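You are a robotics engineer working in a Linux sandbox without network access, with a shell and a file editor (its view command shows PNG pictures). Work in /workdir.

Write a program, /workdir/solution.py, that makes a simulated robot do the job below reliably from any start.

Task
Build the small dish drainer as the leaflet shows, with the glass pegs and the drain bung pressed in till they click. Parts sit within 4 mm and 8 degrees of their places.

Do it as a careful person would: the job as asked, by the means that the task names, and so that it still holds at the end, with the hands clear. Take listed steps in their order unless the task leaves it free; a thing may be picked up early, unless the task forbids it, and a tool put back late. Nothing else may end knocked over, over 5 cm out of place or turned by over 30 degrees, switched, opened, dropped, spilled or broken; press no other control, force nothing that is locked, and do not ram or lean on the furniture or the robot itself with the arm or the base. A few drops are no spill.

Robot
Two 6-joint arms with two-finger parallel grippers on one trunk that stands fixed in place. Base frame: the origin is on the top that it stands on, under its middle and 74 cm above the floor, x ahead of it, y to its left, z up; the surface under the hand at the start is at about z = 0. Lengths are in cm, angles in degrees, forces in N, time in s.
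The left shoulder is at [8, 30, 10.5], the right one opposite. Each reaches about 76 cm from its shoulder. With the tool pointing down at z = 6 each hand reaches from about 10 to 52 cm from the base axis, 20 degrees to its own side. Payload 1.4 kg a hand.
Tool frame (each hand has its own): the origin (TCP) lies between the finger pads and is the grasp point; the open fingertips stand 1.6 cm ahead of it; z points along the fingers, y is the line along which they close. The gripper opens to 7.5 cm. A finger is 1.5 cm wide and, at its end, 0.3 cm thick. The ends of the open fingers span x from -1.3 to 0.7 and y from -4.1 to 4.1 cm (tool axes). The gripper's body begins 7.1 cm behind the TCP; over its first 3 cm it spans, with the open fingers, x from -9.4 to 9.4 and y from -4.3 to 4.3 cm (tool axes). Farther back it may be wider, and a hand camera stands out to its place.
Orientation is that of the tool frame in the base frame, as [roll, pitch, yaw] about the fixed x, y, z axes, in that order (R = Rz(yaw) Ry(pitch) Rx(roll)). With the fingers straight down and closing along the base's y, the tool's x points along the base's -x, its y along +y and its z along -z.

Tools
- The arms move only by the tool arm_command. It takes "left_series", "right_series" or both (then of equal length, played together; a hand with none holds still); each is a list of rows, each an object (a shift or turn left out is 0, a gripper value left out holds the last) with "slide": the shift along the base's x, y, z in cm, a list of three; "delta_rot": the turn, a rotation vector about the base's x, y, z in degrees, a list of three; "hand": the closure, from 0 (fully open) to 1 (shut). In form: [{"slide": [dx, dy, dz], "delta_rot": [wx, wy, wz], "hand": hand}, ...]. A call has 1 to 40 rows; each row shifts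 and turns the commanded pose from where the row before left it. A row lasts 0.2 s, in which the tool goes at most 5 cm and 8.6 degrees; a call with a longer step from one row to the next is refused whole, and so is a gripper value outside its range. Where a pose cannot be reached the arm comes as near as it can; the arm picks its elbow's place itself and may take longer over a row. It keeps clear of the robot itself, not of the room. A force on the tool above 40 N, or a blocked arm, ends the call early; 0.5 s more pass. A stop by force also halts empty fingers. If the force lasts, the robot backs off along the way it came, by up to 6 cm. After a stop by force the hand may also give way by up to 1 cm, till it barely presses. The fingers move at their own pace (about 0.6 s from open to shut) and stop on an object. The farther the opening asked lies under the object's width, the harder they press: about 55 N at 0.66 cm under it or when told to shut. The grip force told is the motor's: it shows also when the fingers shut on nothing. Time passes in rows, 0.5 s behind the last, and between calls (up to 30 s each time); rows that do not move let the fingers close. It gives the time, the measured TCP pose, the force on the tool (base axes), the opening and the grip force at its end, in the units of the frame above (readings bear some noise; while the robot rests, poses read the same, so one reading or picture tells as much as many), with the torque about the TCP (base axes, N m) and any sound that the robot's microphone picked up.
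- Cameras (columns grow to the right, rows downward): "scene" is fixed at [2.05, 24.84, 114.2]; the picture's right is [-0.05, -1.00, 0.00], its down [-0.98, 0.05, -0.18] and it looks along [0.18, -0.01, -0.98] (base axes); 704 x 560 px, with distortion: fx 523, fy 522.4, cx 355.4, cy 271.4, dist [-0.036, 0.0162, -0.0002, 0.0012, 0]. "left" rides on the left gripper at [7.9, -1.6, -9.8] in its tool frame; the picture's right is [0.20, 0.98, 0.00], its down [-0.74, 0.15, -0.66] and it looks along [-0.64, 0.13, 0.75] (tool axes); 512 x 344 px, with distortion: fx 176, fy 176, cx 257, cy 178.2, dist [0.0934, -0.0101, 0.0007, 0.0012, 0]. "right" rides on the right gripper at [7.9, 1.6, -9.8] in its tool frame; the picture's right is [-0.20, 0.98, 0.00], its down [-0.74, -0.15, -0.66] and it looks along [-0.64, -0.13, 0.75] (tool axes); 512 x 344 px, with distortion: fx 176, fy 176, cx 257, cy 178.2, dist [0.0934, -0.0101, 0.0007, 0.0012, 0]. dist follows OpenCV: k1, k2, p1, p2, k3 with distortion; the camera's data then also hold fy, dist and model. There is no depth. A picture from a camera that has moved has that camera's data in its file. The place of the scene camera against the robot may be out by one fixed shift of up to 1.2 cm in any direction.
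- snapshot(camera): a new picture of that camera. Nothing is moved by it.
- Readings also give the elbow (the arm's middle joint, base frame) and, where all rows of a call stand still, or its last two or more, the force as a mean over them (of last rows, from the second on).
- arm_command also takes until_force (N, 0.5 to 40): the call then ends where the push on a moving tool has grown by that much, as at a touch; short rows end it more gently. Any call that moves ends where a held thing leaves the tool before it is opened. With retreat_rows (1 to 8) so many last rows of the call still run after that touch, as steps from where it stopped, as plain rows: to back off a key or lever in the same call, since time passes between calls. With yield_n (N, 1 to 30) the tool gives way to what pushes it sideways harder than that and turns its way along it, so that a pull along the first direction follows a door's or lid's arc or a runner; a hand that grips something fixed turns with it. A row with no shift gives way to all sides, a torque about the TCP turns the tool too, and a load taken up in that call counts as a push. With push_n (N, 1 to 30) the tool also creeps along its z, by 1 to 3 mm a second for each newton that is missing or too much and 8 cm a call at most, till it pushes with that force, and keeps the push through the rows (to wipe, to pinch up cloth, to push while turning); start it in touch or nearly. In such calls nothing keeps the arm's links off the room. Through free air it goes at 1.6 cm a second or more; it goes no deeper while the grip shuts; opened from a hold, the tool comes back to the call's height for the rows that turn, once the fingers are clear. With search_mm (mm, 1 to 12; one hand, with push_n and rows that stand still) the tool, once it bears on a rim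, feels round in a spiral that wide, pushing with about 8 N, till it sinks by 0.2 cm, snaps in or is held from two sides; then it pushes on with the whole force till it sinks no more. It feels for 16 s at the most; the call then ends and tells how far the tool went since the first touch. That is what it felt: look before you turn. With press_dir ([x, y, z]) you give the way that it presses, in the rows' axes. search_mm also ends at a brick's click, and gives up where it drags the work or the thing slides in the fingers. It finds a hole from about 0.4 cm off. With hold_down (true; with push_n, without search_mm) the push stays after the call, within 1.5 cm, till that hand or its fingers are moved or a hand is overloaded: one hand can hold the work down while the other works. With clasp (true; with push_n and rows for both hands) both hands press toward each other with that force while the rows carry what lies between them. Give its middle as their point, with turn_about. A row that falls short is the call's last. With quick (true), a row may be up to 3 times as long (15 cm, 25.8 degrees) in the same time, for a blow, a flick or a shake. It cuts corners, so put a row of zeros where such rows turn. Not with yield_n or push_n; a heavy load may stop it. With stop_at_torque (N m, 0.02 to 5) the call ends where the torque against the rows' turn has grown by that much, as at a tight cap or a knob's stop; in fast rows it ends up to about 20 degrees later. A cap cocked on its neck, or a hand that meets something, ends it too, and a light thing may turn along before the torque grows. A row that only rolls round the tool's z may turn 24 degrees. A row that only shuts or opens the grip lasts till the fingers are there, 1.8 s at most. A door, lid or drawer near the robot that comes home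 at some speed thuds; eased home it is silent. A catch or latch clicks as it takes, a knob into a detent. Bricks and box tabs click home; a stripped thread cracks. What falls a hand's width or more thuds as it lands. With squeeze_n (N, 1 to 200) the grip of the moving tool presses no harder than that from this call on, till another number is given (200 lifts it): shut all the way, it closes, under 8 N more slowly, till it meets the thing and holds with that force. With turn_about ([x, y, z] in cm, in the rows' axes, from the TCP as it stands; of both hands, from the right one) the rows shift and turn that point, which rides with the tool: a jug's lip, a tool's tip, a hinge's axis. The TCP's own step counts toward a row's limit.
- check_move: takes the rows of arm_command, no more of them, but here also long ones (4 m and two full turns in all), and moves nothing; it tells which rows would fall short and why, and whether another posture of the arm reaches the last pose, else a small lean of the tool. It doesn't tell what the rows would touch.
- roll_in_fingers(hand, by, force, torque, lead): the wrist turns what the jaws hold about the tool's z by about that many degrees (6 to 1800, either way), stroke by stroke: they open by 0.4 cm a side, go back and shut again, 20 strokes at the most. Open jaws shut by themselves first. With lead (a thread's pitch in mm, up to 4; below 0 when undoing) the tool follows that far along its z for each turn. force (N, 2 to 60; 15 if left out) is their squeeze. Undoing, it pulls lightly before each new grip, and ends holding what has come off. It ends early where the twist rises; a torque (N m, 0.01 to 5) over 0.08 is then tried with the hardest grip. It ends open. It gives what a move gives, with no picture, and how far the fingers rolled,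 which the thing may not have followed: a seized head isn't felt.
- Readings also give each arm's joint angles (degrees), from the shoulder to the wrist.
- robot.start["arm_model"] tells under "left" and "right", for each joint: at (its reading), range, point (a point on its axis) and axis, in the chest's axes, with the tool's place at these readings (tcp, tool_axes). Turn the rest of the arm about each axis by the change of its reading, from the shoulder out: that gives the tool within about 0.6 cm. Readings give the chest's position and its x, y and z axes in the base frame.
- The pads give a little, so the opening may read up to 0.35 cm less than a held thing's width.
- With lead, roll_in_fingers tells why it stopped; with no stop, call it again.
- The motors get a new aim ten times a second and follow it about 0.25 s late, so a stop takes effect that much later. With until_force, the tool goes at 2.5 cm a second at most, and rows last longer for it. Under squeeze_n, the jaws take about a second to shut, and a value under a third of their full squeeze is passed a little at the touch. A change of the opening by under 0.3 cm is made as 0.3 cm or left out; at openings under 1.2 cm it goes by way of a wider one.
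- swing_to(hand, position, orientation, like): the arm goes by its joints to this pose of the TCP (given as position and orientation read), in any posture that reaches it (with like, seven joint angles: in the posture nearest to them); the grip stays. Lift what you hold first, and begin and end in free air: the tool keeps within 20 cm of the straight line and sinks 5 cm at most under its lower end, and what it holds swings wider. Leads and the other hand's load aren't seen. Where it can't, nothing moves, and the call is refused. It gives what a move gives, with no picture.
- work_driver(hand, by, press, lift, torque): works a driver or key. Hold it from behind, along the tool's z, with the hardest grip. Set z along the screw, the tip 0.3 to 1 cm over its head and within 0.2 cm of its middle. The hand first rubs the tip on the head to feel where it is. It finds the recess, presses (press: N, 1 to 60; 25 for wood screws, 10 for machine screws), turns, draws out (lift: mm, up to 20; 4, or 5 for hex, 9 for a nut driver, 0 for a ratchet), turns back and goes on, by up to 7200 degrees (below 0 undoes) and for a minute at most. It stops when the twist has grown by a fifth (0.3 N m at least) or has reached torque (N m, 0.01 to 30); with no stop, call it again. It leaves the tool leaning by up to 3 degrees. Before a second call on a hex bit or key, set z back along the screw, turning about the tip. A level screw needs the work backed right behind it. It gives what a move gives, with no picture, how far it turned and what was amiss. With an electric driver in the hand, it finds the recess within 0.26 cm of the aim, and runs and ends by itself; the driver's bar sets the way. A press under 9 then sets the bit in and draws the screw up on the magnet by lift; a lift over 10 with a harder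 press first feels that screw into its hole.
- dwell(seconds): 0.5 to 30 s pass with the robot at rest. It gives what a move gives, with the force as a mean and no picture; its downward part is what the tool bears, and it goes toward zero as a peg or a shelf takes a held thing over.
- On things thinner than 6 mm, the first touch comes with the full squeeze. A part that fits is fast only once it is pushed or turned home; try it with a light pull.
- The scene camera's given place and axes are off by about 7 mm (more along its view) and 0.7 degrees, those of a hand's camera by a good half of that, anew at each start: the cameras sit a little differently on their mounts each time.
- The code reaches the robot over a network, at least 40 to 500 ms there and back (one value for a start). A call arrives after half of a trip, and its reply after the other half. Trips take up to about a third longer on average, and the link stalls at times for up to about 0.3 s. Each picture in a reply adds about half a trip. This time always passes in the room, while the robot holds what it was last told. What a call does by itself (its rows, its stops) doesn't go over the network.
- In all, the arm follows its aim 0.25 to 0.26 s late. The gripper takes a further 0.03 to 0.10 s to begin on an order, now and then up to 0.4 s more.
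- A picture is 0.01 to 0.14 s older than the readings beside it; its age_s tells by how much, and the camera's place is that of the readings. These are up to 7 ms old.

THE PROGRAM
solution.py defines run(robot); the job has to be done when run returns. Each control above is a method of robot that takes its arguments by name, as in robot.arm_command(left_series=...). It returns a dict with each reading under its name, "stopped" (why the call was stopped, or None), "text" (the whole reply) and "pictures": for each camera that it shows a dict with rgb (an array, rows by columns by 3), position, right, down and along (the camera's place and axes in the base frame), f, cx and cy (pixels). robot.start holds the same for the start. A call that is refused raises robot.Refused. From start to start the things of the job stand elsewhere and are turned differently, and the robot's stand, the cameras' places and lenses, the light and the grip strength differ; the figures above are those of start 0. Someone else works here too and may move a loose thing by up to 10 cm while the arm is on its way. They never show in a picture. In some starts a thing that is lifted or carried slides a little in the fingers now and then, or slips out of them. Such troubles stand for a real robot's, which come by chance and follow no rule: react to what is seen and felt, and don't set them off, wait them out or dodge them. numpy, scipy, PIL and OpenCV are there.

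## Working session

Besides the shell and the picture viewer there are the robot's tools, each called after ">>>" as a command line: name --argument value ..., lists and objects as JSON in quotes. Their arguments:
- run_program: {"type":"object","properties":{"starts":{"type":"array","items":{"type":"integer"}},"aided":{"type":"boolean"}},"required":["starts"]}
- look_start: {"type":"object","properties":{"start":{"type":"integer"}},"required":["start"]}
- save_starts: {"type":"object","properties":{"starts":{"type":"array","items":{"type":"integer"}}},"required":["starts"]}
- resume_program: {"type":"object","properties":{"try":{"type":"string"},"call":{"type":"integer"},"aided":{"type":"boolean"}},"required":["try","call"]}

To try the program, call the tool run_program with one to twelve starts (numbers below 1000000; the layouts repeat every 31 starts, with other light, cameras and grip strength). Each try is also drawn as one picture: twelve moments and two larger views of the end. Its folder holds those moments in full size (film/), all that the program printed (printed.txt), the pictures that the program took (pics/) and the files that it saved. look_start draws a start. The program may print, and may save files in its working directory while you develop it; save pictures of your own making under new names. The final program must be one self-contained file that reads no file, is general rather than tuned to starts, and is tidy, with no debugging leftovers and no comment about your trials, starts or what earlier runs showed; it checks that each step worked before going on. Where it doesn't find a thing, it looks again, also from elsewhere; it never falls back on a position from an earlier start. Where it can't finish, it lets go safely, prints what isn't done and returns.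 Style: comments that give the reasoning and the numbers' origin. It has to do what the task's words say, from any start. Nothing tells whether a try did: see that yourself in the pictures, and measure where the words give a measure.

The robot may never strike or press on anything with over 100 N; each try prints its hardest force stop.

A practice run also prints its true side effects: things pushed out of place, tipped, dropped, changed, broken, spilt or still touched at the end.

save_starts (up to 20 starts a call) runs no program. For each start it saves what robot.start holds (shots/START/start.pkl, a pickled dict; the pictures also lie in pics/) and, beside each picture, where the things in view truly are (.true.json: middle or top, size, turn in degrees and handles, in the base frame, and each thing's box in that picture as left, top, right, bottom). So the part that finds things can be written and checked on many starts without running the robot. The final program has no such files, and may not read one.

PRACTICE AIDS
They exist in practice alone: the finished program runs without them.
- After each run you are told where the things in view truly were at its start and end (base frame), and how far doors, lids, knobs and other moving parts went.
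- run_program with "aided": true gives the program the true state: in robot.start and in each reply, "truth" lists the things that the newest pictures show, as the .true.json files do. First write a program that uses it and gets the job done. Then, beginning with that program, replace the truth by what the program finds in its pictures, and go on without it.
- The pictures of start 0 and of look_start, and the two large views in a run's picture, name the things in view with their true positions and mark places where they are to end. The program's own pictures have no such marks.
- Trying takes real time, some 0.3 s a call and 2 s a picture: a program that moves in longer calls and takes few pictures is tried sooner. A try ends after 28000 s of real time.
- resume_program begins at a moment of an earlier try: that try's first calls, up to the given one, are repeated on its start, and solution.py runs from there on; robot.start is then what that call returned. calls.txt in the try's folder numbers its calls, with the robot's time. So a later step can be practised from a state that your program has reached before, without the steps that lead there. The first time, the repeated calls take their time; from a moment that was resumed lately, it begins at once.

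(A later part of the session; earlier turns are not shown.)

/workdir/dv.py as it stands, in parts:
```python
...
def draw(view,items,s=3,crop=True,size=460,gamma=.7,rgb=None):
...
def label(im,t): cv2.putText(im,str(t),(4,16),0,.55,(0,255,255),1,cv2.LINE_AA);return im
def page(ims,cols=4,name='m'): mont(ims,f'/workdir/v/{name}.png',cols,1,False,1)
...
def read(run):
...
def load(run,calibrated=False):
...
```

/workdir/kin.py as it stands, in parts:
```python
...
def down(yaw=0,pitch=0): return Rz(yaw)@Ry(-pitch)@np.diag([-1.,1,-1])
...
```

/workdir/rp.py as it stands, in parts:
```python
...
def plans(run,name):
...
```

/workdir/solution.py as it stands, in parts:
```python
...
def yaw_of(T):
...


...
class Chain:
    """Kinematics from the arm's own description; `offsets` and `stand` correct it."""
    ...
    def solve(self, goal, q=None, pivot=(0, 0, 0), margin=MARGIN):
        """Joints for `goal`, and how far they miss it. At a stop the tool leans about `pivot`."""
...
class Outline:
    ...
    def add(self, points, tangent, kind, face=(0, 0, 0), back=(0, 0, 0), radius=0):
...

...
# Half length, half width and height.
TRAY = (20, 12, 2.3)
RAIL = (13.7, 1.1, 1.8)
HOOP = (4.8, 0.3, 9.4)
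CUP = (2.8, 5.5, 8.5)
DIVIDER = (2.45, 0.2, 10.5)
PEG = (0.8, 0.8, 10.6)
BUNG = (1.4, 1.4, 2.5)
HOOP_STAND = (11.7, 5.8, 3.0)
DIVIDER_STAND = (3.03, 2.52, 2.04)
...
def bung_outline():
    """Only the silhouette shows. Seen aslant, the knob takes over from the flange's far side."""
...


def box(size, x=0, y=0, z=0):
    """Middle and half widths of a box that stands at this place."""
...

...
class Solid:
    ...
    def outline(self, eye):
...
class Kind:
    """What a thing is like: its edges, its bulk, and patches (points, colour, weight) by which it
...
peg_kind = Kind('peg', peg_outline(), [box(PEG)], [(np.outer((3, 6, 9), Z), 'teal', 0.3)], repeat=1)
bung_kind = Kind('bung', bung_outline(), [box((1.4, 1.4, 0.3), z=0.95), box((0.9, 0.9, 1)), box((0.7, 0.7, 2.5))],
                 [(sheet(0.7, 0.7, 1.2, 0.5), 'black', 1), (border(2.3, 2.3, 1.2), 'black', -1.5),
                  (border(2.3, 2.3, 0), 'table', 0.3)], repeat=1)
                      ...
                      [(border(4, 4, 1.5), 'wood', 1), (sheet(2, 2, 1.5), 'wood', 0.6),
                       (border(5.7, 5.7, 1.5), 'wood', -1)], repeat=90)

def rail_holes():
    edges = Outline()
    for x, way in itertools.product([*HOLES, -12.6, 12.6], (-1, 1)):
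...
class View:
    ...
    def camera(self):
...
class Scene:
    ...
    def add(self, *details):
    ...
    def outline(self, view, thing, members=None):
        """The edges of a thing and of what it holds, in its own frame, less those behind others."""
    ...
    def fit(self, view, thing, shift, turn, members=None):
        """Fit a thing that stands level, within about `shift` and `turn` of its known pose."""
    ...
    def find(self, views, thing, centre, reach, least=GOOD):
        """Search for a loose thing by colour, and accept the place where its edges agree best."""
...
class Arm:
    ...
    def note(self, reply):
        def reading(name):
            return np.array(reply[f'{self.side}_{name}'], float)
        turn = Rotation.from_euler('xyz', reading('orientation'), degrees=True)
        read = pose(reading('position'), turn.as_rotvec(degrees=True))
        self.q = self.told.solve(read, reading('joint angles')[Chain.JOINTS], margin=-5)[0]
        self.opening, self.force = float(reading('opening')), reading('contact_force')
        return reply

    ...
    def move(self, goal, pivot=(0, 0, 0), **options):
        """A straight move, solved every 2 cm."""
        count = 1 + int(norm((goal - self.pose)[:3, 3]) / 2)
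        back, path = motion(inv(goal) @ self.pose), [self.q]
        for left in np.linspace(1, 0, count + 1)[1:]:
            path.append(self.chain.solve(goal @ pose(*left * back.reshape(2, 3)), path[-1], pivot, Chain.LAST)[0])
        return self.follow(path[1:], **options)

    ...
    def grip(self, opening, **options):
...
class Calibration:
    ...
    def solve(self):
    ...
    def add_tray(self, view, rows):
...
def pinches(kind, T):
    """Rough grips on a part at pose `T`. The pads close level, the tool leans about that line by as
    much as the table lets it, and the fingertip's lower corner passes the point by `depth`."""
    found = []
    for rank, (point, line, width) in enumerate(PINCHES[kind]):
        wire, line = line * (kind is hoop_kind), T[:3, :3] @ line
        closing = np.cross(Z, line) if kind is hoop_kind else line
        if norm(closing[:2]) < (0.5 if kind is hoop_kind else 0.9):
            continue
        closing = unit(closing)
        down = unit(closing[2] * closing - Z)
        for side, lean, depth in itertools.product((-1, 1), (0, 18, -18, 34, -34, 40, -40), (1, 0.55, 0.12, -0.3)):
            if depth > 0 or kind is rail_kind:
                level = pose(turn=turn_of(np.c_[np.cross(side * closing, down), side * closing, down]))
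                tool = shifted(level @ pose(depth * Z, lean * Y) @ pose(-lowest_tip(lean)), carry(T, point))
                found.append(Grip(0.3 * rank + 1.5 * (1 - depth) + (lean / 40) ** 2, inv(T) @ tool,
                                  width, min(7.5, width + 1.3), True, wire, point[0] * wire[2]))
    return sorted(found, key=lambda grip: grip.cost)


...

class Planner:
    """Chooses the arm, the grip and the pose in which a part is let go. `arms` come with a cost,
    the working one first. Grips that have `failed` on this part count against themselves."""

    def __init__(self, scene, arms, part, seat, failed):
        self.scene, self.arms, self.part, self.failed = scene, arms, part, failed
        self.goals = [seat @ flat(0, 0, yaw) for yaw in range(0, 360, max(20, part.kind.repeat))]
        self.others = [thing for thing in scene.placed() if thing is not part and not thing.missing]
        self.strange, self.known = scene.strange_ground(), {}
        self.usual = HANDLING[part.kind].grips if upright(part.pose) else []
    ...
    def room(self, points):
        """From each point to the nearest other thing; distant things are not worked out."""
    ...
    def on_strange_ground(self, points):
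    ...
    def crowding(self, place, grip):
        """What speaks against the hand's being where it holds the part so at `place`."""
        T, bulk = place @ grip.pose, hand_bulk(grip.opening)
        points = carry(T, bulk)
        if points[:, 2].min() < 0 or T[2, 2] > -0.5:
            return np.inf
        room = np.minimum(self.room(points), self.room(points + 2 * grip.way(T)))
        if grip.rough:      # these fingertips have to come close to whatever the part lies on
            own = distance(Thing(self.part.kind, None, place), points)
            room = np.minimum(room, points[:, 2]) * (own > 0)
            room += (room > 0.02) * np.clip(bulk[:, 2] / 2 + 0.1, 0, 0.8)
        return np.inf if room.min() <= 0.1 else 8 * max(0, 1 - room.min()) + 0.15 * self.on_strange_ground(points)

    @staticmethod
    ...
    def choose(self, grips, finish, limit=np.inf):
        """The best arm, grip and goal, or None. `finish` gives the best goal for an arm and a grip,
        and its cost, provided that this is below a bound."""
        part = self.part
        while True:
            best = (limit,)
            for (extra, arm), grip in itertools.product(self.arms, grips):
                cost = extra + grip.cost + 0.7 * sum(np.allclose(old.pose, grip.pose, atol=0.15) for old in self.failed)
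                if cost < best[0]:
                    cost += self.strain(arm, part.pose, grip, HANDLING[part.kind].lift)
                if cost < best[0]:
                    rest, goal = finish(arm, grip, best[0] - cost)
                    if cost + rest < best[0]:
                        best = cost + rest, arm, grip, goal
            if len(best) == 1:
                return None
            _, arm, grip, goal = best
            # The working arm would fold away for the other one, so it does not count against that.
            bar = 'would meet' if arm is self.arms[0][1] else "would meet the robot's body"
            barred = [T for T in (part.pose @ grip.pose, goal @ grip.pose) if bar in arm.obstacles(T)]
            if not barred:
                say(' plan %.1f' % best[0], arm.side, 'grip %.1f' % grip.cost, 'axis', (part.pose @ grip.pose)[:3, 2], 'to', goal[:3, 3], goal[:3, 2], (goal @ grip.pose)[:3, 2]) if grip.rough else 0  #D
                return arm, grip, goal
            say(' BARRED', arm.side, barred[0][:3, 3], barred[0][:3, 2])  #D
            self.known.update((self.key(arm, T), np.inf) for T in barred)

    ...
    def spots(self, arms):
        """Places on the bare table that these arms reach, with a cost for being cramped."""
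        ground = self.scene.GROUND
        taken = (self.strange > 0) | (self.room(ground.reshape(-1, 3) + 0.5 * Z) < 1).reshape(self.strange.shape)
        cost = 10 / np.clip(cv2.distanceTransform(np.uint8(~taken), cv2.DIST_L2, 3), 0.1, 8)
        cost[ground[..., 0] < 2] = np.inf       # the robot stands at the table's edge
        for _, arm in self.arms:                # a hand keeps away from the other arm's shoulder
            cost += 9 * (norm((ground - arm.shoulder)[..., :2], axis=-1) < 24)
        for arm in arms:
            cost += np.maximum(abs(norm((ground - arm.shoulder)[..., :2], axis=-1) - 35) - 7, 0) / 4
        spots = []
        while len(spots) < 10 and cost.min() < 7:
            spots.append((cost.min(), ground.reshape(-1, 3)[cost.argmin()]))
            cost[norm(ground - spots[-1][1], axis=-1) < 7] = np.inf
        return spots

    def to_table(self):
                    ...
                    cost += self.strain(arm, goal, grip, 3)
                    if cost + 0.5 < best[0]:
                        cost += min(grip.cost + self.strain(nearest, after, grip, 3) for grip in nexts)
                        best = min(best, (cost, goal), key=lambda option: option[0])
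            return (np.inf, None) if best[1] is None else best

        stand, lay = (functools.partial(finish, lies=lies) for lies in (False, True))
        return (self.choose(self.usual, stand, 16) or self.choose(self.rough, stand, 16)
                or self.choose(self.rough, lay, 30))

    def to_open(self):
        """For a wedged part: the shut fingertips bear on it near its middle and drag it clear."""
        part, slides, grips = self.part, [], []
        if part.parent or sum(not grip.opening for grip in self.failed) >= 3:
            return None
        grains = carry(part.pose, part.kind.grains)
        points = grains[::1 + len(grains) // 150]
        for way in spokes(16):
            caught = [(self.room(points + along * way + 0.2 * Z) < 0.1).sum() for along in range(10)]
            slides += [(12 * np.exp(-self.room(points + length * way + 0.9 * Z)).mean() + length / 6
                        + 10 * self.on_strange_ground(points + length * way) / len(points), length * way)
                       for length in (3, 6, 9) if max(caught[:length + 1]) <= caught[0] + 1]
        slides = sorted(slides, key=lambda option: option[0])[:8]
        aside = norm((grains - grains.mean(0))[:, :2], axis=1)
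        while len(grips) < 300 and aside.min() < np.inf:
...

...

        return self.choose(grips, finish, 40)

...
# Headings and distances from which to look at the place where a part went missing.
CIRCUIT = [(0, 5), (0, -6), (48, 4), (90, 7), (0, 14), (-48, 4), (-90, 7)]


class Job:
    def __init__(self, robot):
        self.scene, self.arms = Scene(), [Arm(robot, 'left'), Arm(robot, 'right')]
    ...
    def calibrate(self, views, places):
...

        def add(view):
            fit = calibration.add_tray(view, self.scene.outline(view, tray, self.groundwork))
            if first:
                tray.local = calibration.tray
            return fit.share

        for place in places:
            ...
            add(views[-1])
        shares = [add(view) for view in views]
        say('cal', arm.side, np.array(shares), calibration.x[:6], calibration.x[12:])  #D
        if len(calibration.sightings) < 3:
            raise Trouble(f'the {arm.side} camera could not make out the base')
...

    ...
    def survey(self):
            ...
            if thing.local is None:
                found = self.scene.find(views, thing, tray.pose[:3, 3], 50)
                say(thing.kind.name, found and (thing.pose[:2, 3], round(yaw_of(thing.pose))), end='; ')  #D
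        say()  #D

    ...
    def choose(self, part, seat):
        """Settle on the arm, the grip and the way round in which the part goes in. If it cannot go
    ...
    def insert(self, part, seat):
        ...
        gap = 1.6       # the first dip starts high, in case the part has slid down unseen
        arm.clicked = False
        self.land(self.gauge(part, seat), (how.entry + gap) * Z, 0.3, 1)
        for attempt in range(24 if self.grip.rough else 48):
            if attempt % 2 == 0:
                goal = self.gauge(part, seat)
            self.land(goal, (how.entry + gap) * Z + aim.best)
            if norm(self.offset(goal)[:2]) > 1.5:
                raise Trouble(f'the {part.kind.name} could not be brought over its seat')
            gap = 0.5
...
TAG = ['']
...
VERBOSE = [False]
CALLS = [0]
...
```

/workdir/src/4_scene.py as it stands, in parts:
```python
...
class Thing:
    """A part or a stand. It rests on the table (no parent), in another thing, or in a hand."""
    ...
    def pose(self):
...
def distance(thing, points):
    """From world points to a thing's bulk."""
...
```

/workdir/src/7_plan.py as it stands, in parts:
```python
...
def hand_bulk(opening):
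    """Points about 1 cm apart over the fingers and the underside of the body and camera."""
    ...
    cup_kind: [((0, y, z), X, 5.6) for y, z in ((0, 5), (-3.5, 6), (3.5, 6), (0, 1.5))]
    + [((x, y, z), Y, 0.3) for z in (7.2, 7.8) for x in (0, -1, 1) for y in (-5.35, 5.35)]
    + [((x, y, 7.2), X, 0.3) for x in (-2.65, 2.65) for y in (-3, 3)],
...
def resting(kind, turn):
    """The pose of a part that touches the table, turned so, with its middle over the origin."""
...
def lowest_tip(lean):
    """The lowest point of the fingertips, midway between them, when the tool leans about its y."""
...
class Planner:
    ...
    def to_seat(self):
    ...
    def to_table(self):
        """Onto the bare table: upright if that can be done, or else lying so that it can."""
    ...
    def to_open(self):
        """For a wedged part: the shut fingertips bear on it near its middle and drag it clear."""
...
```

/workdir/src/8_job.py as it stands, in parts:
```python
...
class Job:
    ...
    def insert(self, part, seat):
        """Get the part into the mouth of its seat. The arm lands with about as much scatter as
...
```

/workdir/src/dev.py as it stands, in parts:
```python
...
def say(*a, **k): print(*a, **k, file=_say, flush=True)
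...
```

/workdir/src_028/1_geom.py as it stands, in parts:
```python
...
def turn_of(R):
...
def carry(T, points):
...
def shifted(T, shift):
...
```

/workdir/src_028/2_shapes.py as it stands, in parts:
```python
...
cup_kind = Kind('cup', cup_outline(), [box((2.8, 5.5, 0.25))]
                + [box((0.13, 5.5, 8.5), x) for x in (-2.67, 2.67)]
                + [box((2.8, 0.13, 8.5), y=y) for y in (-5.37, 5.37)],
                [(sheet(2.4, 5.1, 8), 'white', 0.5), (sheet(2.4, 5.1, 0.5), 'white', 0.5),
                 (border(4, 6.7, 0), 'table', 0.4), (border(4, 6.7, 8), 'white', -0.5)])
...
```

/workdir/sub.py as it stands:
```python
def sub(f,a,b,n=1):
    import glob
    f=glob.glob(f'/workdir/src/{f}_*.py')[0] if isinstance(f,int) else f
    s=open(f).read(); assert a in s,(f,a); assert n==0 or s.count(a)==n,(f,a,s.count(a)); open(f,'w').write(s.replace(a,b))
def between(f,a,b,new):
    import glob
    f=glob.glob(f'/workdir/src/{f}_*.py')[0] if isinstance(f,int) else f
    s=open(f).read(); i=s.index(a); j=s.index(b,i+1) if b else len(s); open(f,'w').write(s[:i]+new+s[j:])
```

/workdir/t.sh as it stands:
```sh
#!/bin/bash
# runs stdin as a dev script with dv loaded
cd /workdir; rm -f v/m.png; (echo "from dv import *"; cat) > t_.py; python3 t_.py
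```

```bash
cd /workdir; ./t.sh <<'E'
from rp import *
T=resting(cup_kind,90*Y);part=Thing(cup_kind,None,T);print(T)
def dense(op):
    pts=[]
    for z in np.linspace(1.6,-6.6,42):
        far=np.interp(-z,(-1.6,-.8,3.5,6.6),(-1,-1.2,-5.1,-9))
        pts+=[(x,s*op/2,z) for x in np.arange(.6,far-.01,-.2) for s in(-1,1)]
    return np.array(pts)
D=dense(1.6)
for lean in (34,-34,40,-40,48,-48):
  for side in (1,-1):
    for x,z in itertools.product((0,1,1.8),(7.2,7.8,8.3)):
        point=np.array((x,5.35,z));closing=T[:3,:3]@Y;down=-Z
        level=pose(turn=turn_of(np.c_[np.cross(side*closing,down),side*closing,down]))
        tool=shifted(level@pose(0*Z,lean*Y)@pose(-lowest_tip(lean)),carry(T,point))
        if tool[0,2]>0: continue
        g=inv(T)@tool;p=carry(g,D);ins=p[p[:,1]<5.35];ov=(ins[:,2]<8.5)&(abs(ins[:,0])<2.8)
        top=distance(part,carry(T,ins)[ins[:,0]<-1.5]).min() if (ins[:,0]<-1.5).any() else 9
        gap=norm(np.maximum(np.c_[abs(ins[:,0]+2.67)-.13,ins[:,2]-8.5],0),axis=1).min()
        if gap>.3: print(lean,side,x,z,'gap %.2f'%gap,'area %.2f'%(ov.sum()*.04),'low %.2f'%carry(tool,hand_bulk(1.6))[:,2].min(),'cam up %.2f'%tool[2,0])
E
```

```text
[[ 0.    0.    1.   -4.25]
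 [ 0.    1.    0.    0.  ]
 [-1.    0.    0.    2.8 ]
 [ 0.    0.    0.    1.  ]]
34 1 1.8 8.3 gap 0.67 area 2.96 low 1.02 cam up 0.56
40 1 1 8.3 gap 0.52 area 2.40 low 1.82 cam up 0.64
40 1 1.8 7.8 gap 0.66 area 3.84 low 1.02 cam up 0.64
40 1 1.8 8.3 gap 1.04 area 2.40 low 1.02 cam up 0.64
48 1 1 7.8 gap 0.57 area 3.16 low 1.24 cam up 0.74
48 1 1 8.3 gap 0.90 area 1.92 low 1.24 cam up 0.74
48 1 1.8 7.2 gap 0.76 area 4.80 low 0.44 cam up 0.74
48 1 1.8 7.8 gap 1.16 area 3.16 low 0.44 cam up 0.74
48 1 1.8 8.3 gap 1.49 area 1.92 low 0.44 cam up 0.74
```

```bash
cd /workdir; cat > /tmp/e.py <<'E'
import sys; sys.path.insert(0,'/workdir')
from sub import *
sub(7,"[((x, y, z), Y, 0.3) for z in (7.2, 7.8) for x in (0, -1, 1) for y in (-5.35, 5.35)]","[((x, y, 8.2), Y, 0.3) for x in (-1.2, 1.2) for y in (-5.35, 5.35)]")
E
python3 /tmp/e.py
./t.sh <<'E'
from rp import *
for run in ('028_start164','028_start170'):
    Ps=plans(run,'cup');print(run,len(Ps))
    for P in Ps[:12:2]:
        t=time.time();print('part',carry(P.part.pose,cup_kind.middle),P.part.pose[:3,2],P.part.pose[:3,0])
        r=P.to_seat() or P.to_table() or P.to_open()
        if r:
            a,g,goal=r;print('   ',a.side,'tip in part',carry(g.pose,[(-1,0,1.6)]),'own %.2f'%distance(P.part,carry(P.part.pose@g.pose,hand_bulk(g.opening))).min(),'%.0fs'%(time.time()-t))
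E
./t.sh <<'E'
from rp import *
r,arms,view,L=load('028_start164',True);s=read('028_start164')['hunts']
h=[x for x in s if x['things'][x['part']][0]=='cup'][0]
page([label(draw(view(i),[],.9,False,rgb=view(i).raw),i) for i in h['views'][:6]],3)
E
```

```text
028_start164 32
part [16.59 -4.14  2.64] [-0.45 -0.89  0.01] [-0.01 -0.01 -1.  ]
 plan 1.6 left grip 0.2 axis [ 0. -0. -1.] to [20.16  2.15  2.6 ] [-0.45 -0.89  0.01] [ 0. -0. -1.]
    left tip in part [[-3.19  0.92  3.69]] own 0.38 5s
part [16.34 -4.23  2.97] [-0.43 -0.9   0.02] [-0.01 -0.01 -1.  ]
 plan 1.7 right grip 0.2 axis [ 0.  0. -1.] to [19.84  2.1   2.91] [-0.43 -0.9   0.02] [ 0.  0. -1.]
    right tip in part [[-3.2   0.31  2.46]] own 0.38 5s
part [16.65 -4.4   2.65] [0.44 0.9  0.  ] [ 0.  0. -1.]
 plan 1.8 left grip 0.2 axis [-0. -0. -1.] to [ 13.13 -10.72   2.64] [0.44 0.9  0.  ] [-0. -0. -1.]
    left tip in part [[-3.19 -0.1   2.53]] own 0.39 5s
part [15.49 -7.32  2.7 ] [-0.45 -0.9   0.  ] [-0. -0. -1.]
part [16.43 -5.87  3.07] [ 0.54  0.84 -0.05] [-0.04 -0.03 -1.  ]
 plan 8.8 left grip 2.8 axis [-0.31 -0.46 -0.83] to [ 2. 58.  0.] [0. 0. 1.] [ 0.    0.85 -0.52]
    left tip in part [[2.18 5.35 8.26]] own 0.36 1s
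part [16.08 -7.66  2.7 ] [-0.47 -0.88  0.  ] [-0. -0. -1.]
028_start170 26
part [23.65  1.51  3.  ] [-0.16 -0.99  0.01] [ 0.   -0.01 -1.  ]
 plan 1.3 left grip 0.2 axis [ 0. -0. -1.] to [21.84  7.37  2.94] [-0.16 -0.99  0.01] [ 0. -0. -1.]
    left tip in part [[-3.18  0.26  3.88]] own 0.38 3s
part [24.01  3.28  3.04] [0.32 0.95 0.01] [ 0.02  0.   -1.  ]
 plan 8.6 left grip 3.5 axis [-0.16 -0.53 -0.83] to [19.  5.  0.] [0. 0. 1.] [-0.   -0.83 -0.56]
    left tip in part [[1.73 5.35 8.21]] own 0.57 1s
part [24.28  1.76  3.02] [ 0.19  0.98 -0.01] [ 0.   -0.01 -1.  ]
 plan 1.3 left grip 0.2 axis [ 0. -0. -1.] to [20.99 -0.75  3.08] [ 0.19  0.98 -0.01] [ 0. -0. -1.]
    left tip in part [[-3.18 -0.77  2.64]] own 0.38 3s
part [24.47 -0.98  2.99] [ 0.19 -0.98  0.  ] [ 0. -0. -1.]
part [24.72  1.02  3.01] [ 0.09 -1.    0.01] [-0.   -0.01 -1.  ]
part [24.1   4.96  2.42] [-0.2  -0.98  0.01] [ 0.02 -0.01 -1.  ]
```

View /workdir/v/m.png

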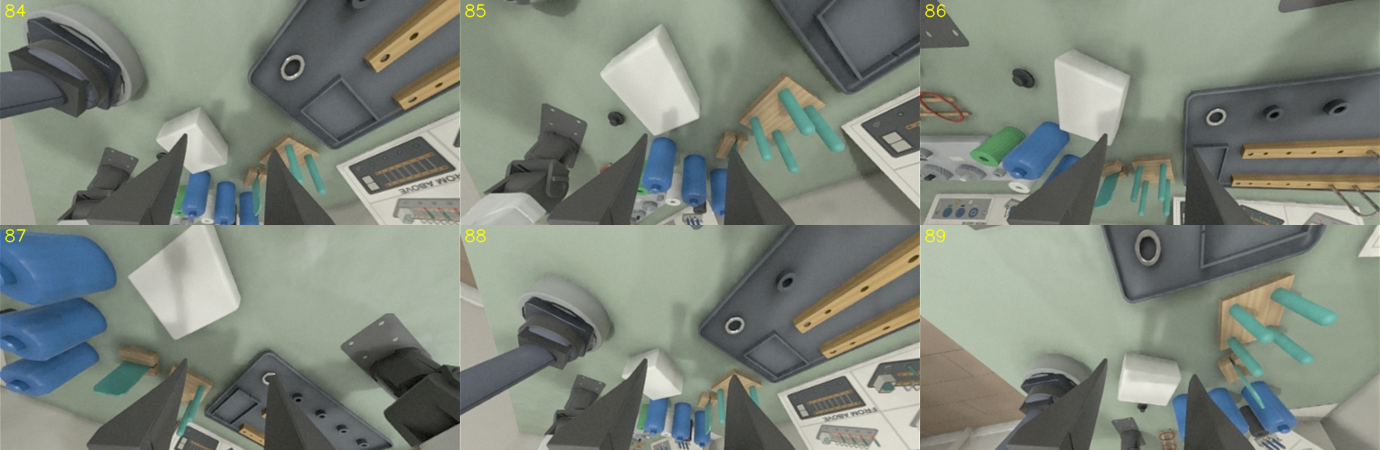

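```bash
cd /workdir; python3 - <<'E'
import glob,re
rows=[]
for f in sorted(glob.glob('runs/02[678]_*/say.txt')):
    s=open(f).read()
    for b in s.split('\n== ')[1:]:
        p=re.findall(r' plan ([\d.]+)',b)
        if p and float(p[-1])>13:
            t=re.findall(r'TROUBLE (.{0,50})',b)
            rows.append((float(p[-1]),f[5:17],b.split('\n')[0],t[:1]))
for r in sorted(rows): print(*r)
E
for d in runs/026_*; do tail -1 $d/calls.txt | cut -c1-60; done
```

```text
13.5 028_start163 divider 5 1130 []
13.6 028_start163 hoop 2 1706 ['the hoop was wedged, and had to be dragged clear']
13.9 028_start163 divider 8 1236 []
14.0 028_start162 divider 2 308 []
14.2 028_start163 divider 6 1166 []
14.3 028_start163 divider 7 1201 []
14.7 027_start140 hoop 1 807 []
14.7 028_start163 divider 9 1272 []
15.0 028_start163 bung 4 1531 []
15.2 028_start166 peg 1 5451 []
15.6 027_start152 hoop 1 188 []
17.1 028_start167 divider 3 316 []
17.2 028_start165 divider 1 427 ['the divider was wedged, and had to be dragged clea']
22.4 028_start163 hoop 1 1933 ['the hoop was not between the fingers, which shut t']
24.6 028_start168 divider 3 937 ['the divider was wedged, and had to be dragged clea']
26.7 028_start165 divider 2 524 []
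27.7 028_start168 divider 0 1284 ['the divider was not between the fingers, which shu']
29.4 028_start163 hoop 3 331 ['the hoop was wedged, and had to be dragged clear']
29.8 028_start168 divider 2 852 ['the divider was wedged, and had to be dragged clea']
497 968.9 s arm_command
499 980.9 s arm_command
1407 2860.5 s arm_command
683 1457.9 s arm_command
513 1050.7 s arm_command
736 1387.2 s arm_command
626 1394.2 s arm_command
509 1083.3 s arm_command
530 1042.6 s arm_command
517 1244.2 s arm_command
476 1092.8 s arm_command
570 1208.6 s arm_command
```

```bash
cd /workdir; cat > /tmp/e.py <<'E'
import sys; sys.path.insert(0,'/workdir')
from sub import *
sub(7,"or self.choose(self.rough, lay, 30))","or self.choose(self.rough, lay, RISKY))")
sub(7,"return self.choose(grips, finish, 40)","return self.choose(grips, finish, RISKY)")
sub(7,"""class Planner:
""","""RISKY = 20      # a plan of this cost has the hand well over ground that was never seen bare


class Planner:
""")
sub(5,"""        self.opening, self.force = float(reading('opening')), reading('contact_force')
""","""        self.opening, self.time = float(reading('opening')), float(reply['t'])
        self.force = reading('contact_force')  #D
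""")
sub(8,"""CIRCUIT = [(0, 5), (0, -6), (48, 4), (90, 7), (0, 14), (-48, 4), (-90, 7)]
""","""CIRCUIT = [(0, 5), (0, -6), (48, 4), (90, 7), (0, 14), (-48, 4), (-90, 7)]
# Seconds after which a part is left for later, and the job for good. A part takes about one
# minute, or ten if it has to be picked up from a fall.
PATIENCE, LONGEST = 1200, 5000
""")
sub(8,"""            arm.clicked = False
        for attempt in range(10):
            try:
                say('==', part.kind.name, attempt, CALLS[0])  #D
""","""            arm.clicked = False
        deadline = min(self.arm.time + PATIENCE, LONGEST)
        for _ in range(10):
            if self.arm.time > deadline:
                break
            try:
                say('==', part.kind.name, _, CALLS[0])  #D
""")
sub(2,""", repeat=90)

def rail_holes""",""", repeat=90)


def rail_holes""")
s=open('/workdir/src/1_geom.py').read()
doc='''"""Builds the dish drainer in the leaflet's order: on the base two rails, seven hoops, the cup and
its divider, then four pegs and the bung, which are pressed in till they click.

The seats have about a millimetre of play, while the arm's readings are off by centimetres at the
fingertips. So the arm first calibrates itself on the base, by fitting the base's edges to pictures
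of the hand camera. Each part is then found by its colour, pictured again from close by, taken, and
pictured together with its seat; the last millimetre is found by touch. A part counts as home once
it has clicked or is seen to be down. What has been moved or has fallen is looked for again.

The left arm does the work, since the kit lies on its side; the right one fetches what it cannot.
Lengths are in cm, angles in degrees, forces in N.
"""
'''
open('/workdir/src/1_geom.py','w').write(doc+s)
E
python3 /tmp/e.py
cat > final.sh <<'E'
#!/bin/bash
cd /workdir; cat src/[1-9]_*.py | grep -v '#D$' > solution.py
python3 -m py_compile solution.py && wc -l solution.py
grep -nE '\bsay\b|TAG|VERBOSE|CALLS|Counted|\bLOG\b|view\.n\b|truth|pickle|open\(' solution.py
python3 -m pyflakes solution.py 2>&1 | head
awk 'length>112{print FILENAME": "FNR": "length}' solution.py
E
chmod +x final.sh; ./final.sh; grep -n '\.force\b' solution.py; python3 - <<'E'
# names that are defined and never used
import ast,collections
src=open('/workdir/solution.py').read();t=ast.parse(src)
use=collections.Counter()
for n in ast.walk(t):
    if isinstance(n,ast.Name) and isinstance(n.ctx,ast.Load): use[n.id]+=1
    if isinstance(n,ast.Attribute) and isinstance(n.ctx,ast.Load): use[n.attr]+=1
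for n in ast.walk(t):
    if isinstance(n,(ast.FunctionDef,ast.ClassDef)) and not use[n.name] and not n.name.startswith('__'): print('def',n.name,n.lineno)
    if isinstance(n,ast.Attribute) and isinstance(n.ctx,ast.Store) and not use[n.attr]: print('attr',n.attr,n.lineno)
for n in t.body:
    if isinstance(n,ast.Assign):
        for m in ast.walk(n):
            if isinstance(m,ast.Name) and isinstance(m.ctx,ast.Store) and not use[m.id] and m.id!='_': print('glob',m.id,m.lineno)
import builtins
defined={n.id for n in ast.walk(t) if isinstance(n,ast.Name) and isinstance(n.ctx,ast.Store)}|{n.name for n in ast.walk(t) if isinstance(n,(ast.FunctionDef,ast.ClassDef))}|{n.arg for n in ast.walk(t) if isinstance(n,ast.arg)}|{n.name for n in ast.walk(t) if isinstance(n,ast.ExceptHandler)}|{(a.asname or a.name) for n in ast.walk(t) if isinstance(n,(ast.Import,ast.ImportFrom)) for a in n.names}|set(dir(builtins))
print('undefined',{n.id for n in ast.walk(t) if isinstance(n,ast.Name)}-defined)
for f in ast.walk(t):
    if isinstance(f,ast.FunctionDef):
        st={n.id for n in ast.walk(f) if isinstance(n,ast.Name) and isinstance(n.ctx,ast.Store)}|{a.arg for a in f.args.args}
        ld={n.id for n in ast.walk(f) if isinstance(n,ast.Name) and isinstance(n.ctx,ast.Load)}
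        if st-ld-{'_','self'}: print('local',f.name,st-ld-{'_','self'})
E
```

```text
2313 solution.py
1573:    def to_open(self):
1932:            arm, self.grip, goal = direct or planner.to_table() or planner.to_open() or (None,) * 3
python3.13: No module named pyflakes
solution.py: 404: 114
solution.py: 1127: 114
solution.py: 1378: 115
solution.py: 1445: 114
solution.py: 1471: 120
solution.py: 1515: 113
def run 2304
glob TRAY 212
glob HOOP 214
glob BUNG 218
undefined set()
local candidates {'score'}
local calibrate {'shares'}
local survey {'found'}
```

```bash
cd /workdir; for n in 404 1127 1378 1445 1471 1515; do sed -n ${n}p solution.py; done; cat > /tmp/e.py <<'E'
import sys; sys.path.insert(0,'/workdir')
from sub import *
sub(2,"TRAY = (20, 12, 2.3)\n","")
sub(2,"HOOP = (4.8, 0.3, 9.4)\n","")
sub(2,"BUNG = (1.4, 1.4, 2.5)\n","")
sub(8,"""        shares = [add(view) for view in views]
        say('cal', arm.side, np.array(shares), calibration.x[:6], calibration.x[12:])  #D
""","""        for view in views:      # once more, now that the errors are roughly known
            add(view)
        say('cal', arm.side, np.array([f.share for f in calibration.sightings.values()]), calibration.x[:6], calibration.x[12:])  #D
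""")
sub(8,"""            fit = calibration.add_tray(view, self.scene.outline(view, tray, self.groundwork))
            if first:
                tray.local = calibration.tray
            return fit.share
""","""            calibration.add_tray(view, self.scene.outline(view, tray, self.groundwork))
            if first:
                tray.local = calibration.tray
""")
sub(8,"""                found = self.scene.find(views, thing, tray.pose[:3, 3], 50)
                say(thing.kind.name, found and (thing.pose[:2, 3], round(yaw_of(thing.pose))), end='; ')  #D
""","""                self.scene.find(views, thing, tray.pose[:3, 3], 50)     # else it is searched for in its turn
                say(thing.kind.name, thing.missing or (thing.pose[:2, 3], round(yaw_of(thing.pose))), end='; ')  #D
""")
sub(2,"bung_kind = Kind('bung', bung_outline(), [box((1.4, 1.4, 0.3), z=0.95), box((0.9, 0.9, 1)), box((0.7, 0.7, 2.5))],",
"bung_kind = Kind('bung', bung_outline(),\n                 [box((1.4, 1.4, 0.3), z=0.95), box((0.9, 0.9, 1)), box((0.7, 0.7, 2.5))],")
sub(5,"""            path.append(self.chain.solve(goal @ pose(*left * back.reshape(2, 3)), path[-1], pivot, Chain.LAST)[0])
""","""            between = goal @ pose(*left * back.reshape(2, 3))
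            path.append(self.chain.solve(between, path[-1], pivot, Chain.LAST)[0])
""")
sub(7,"""        for side, lean, depth in itertools.product((-1, 1), (0, 18, -18, 34, -34, 40, -40), (1, 0.55, 0.12, -0.3)):
""","""        for side, lean, depth in itertools.product((-1, 1), (0, 18, -18, 34, -34, 40, -40),
                                                   (1, 0.55, 0.12, -0.3)):
""")
sub(7,"""        return np.inf if room.min() <= 0.1 else 8 * max(0, 1 - room.min()) + 0.15 * self.on_strange_ground(points)
""","""        if room.min() <= 0.1:
            return np.inf
        return 8 * max(0, 1 - room.min()) + 0.15 * self.on_strange_ground(points)
""")
sub(7,"""                cost = extra + grip.cost + 0.7 * sum(np.allclose(old.pose, grip.pose, atol=0.15) for old in self.failed)
""","""                failures = sum(np.allclose(old.pose, grip.pose, atol=0.15) for old in self.failed)
                cost = extra + grip.cost + 0.7 * failures
""")
sub(7,"""        taken = (self.strange > 0) | (self.room(ground.reshape(-1, 3) + 0.5 * Z) < 1).reshape(self.strange.shape)
""","""        room = self.room(ground.reshape(-1, 3) + 0.5 * Z).reshape(self.strange.shape)
        taken = (self.strange > 0) | (room < 1)
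""")
E
python3 /tmp/e.py; ./final.sh; cp -r src src_029
```

```text
bung_kind = Kind('bung', bung_outline(), [box((1.4, 1.4, 0.3), z=0.95), box((0.9, 0.9, 1)), box((0.7, 0.7, 2.5))],
            path.append(self.chain.solve(goal @ pose(*left * back.reshape(2, 3)), path[-1], pivot, Chain.LAST)[0])
        for side, lean, depth in itertools.product((-1, 1), (0, 18, -18, 34, -34, 40, -40), (1, 0.55, 0.12, -0.3)):
        return np.inf if room.min() <= 0.1 else 8 * max(0, 1 - room.min()) + 0.15 * self.on_strange_ground(points)
                cost = extra + grip.cost + 0.7 * sum(np.allclose(old.pose, grip.pose, atol=0.15) for old in self.failed)
        taken = (self.strange > 0) | (self.room(ground.reshape(-1, 3) + 0.5 * Z) < 1).reshape(self.strange.shape)
2317 solution.py
1577:    def to_open(self):
1936:            arm, self.grip, goal = direct or planner.to_table() or planner.to_open() or (None,) * 3
python3.13: No module named pyflakes
```

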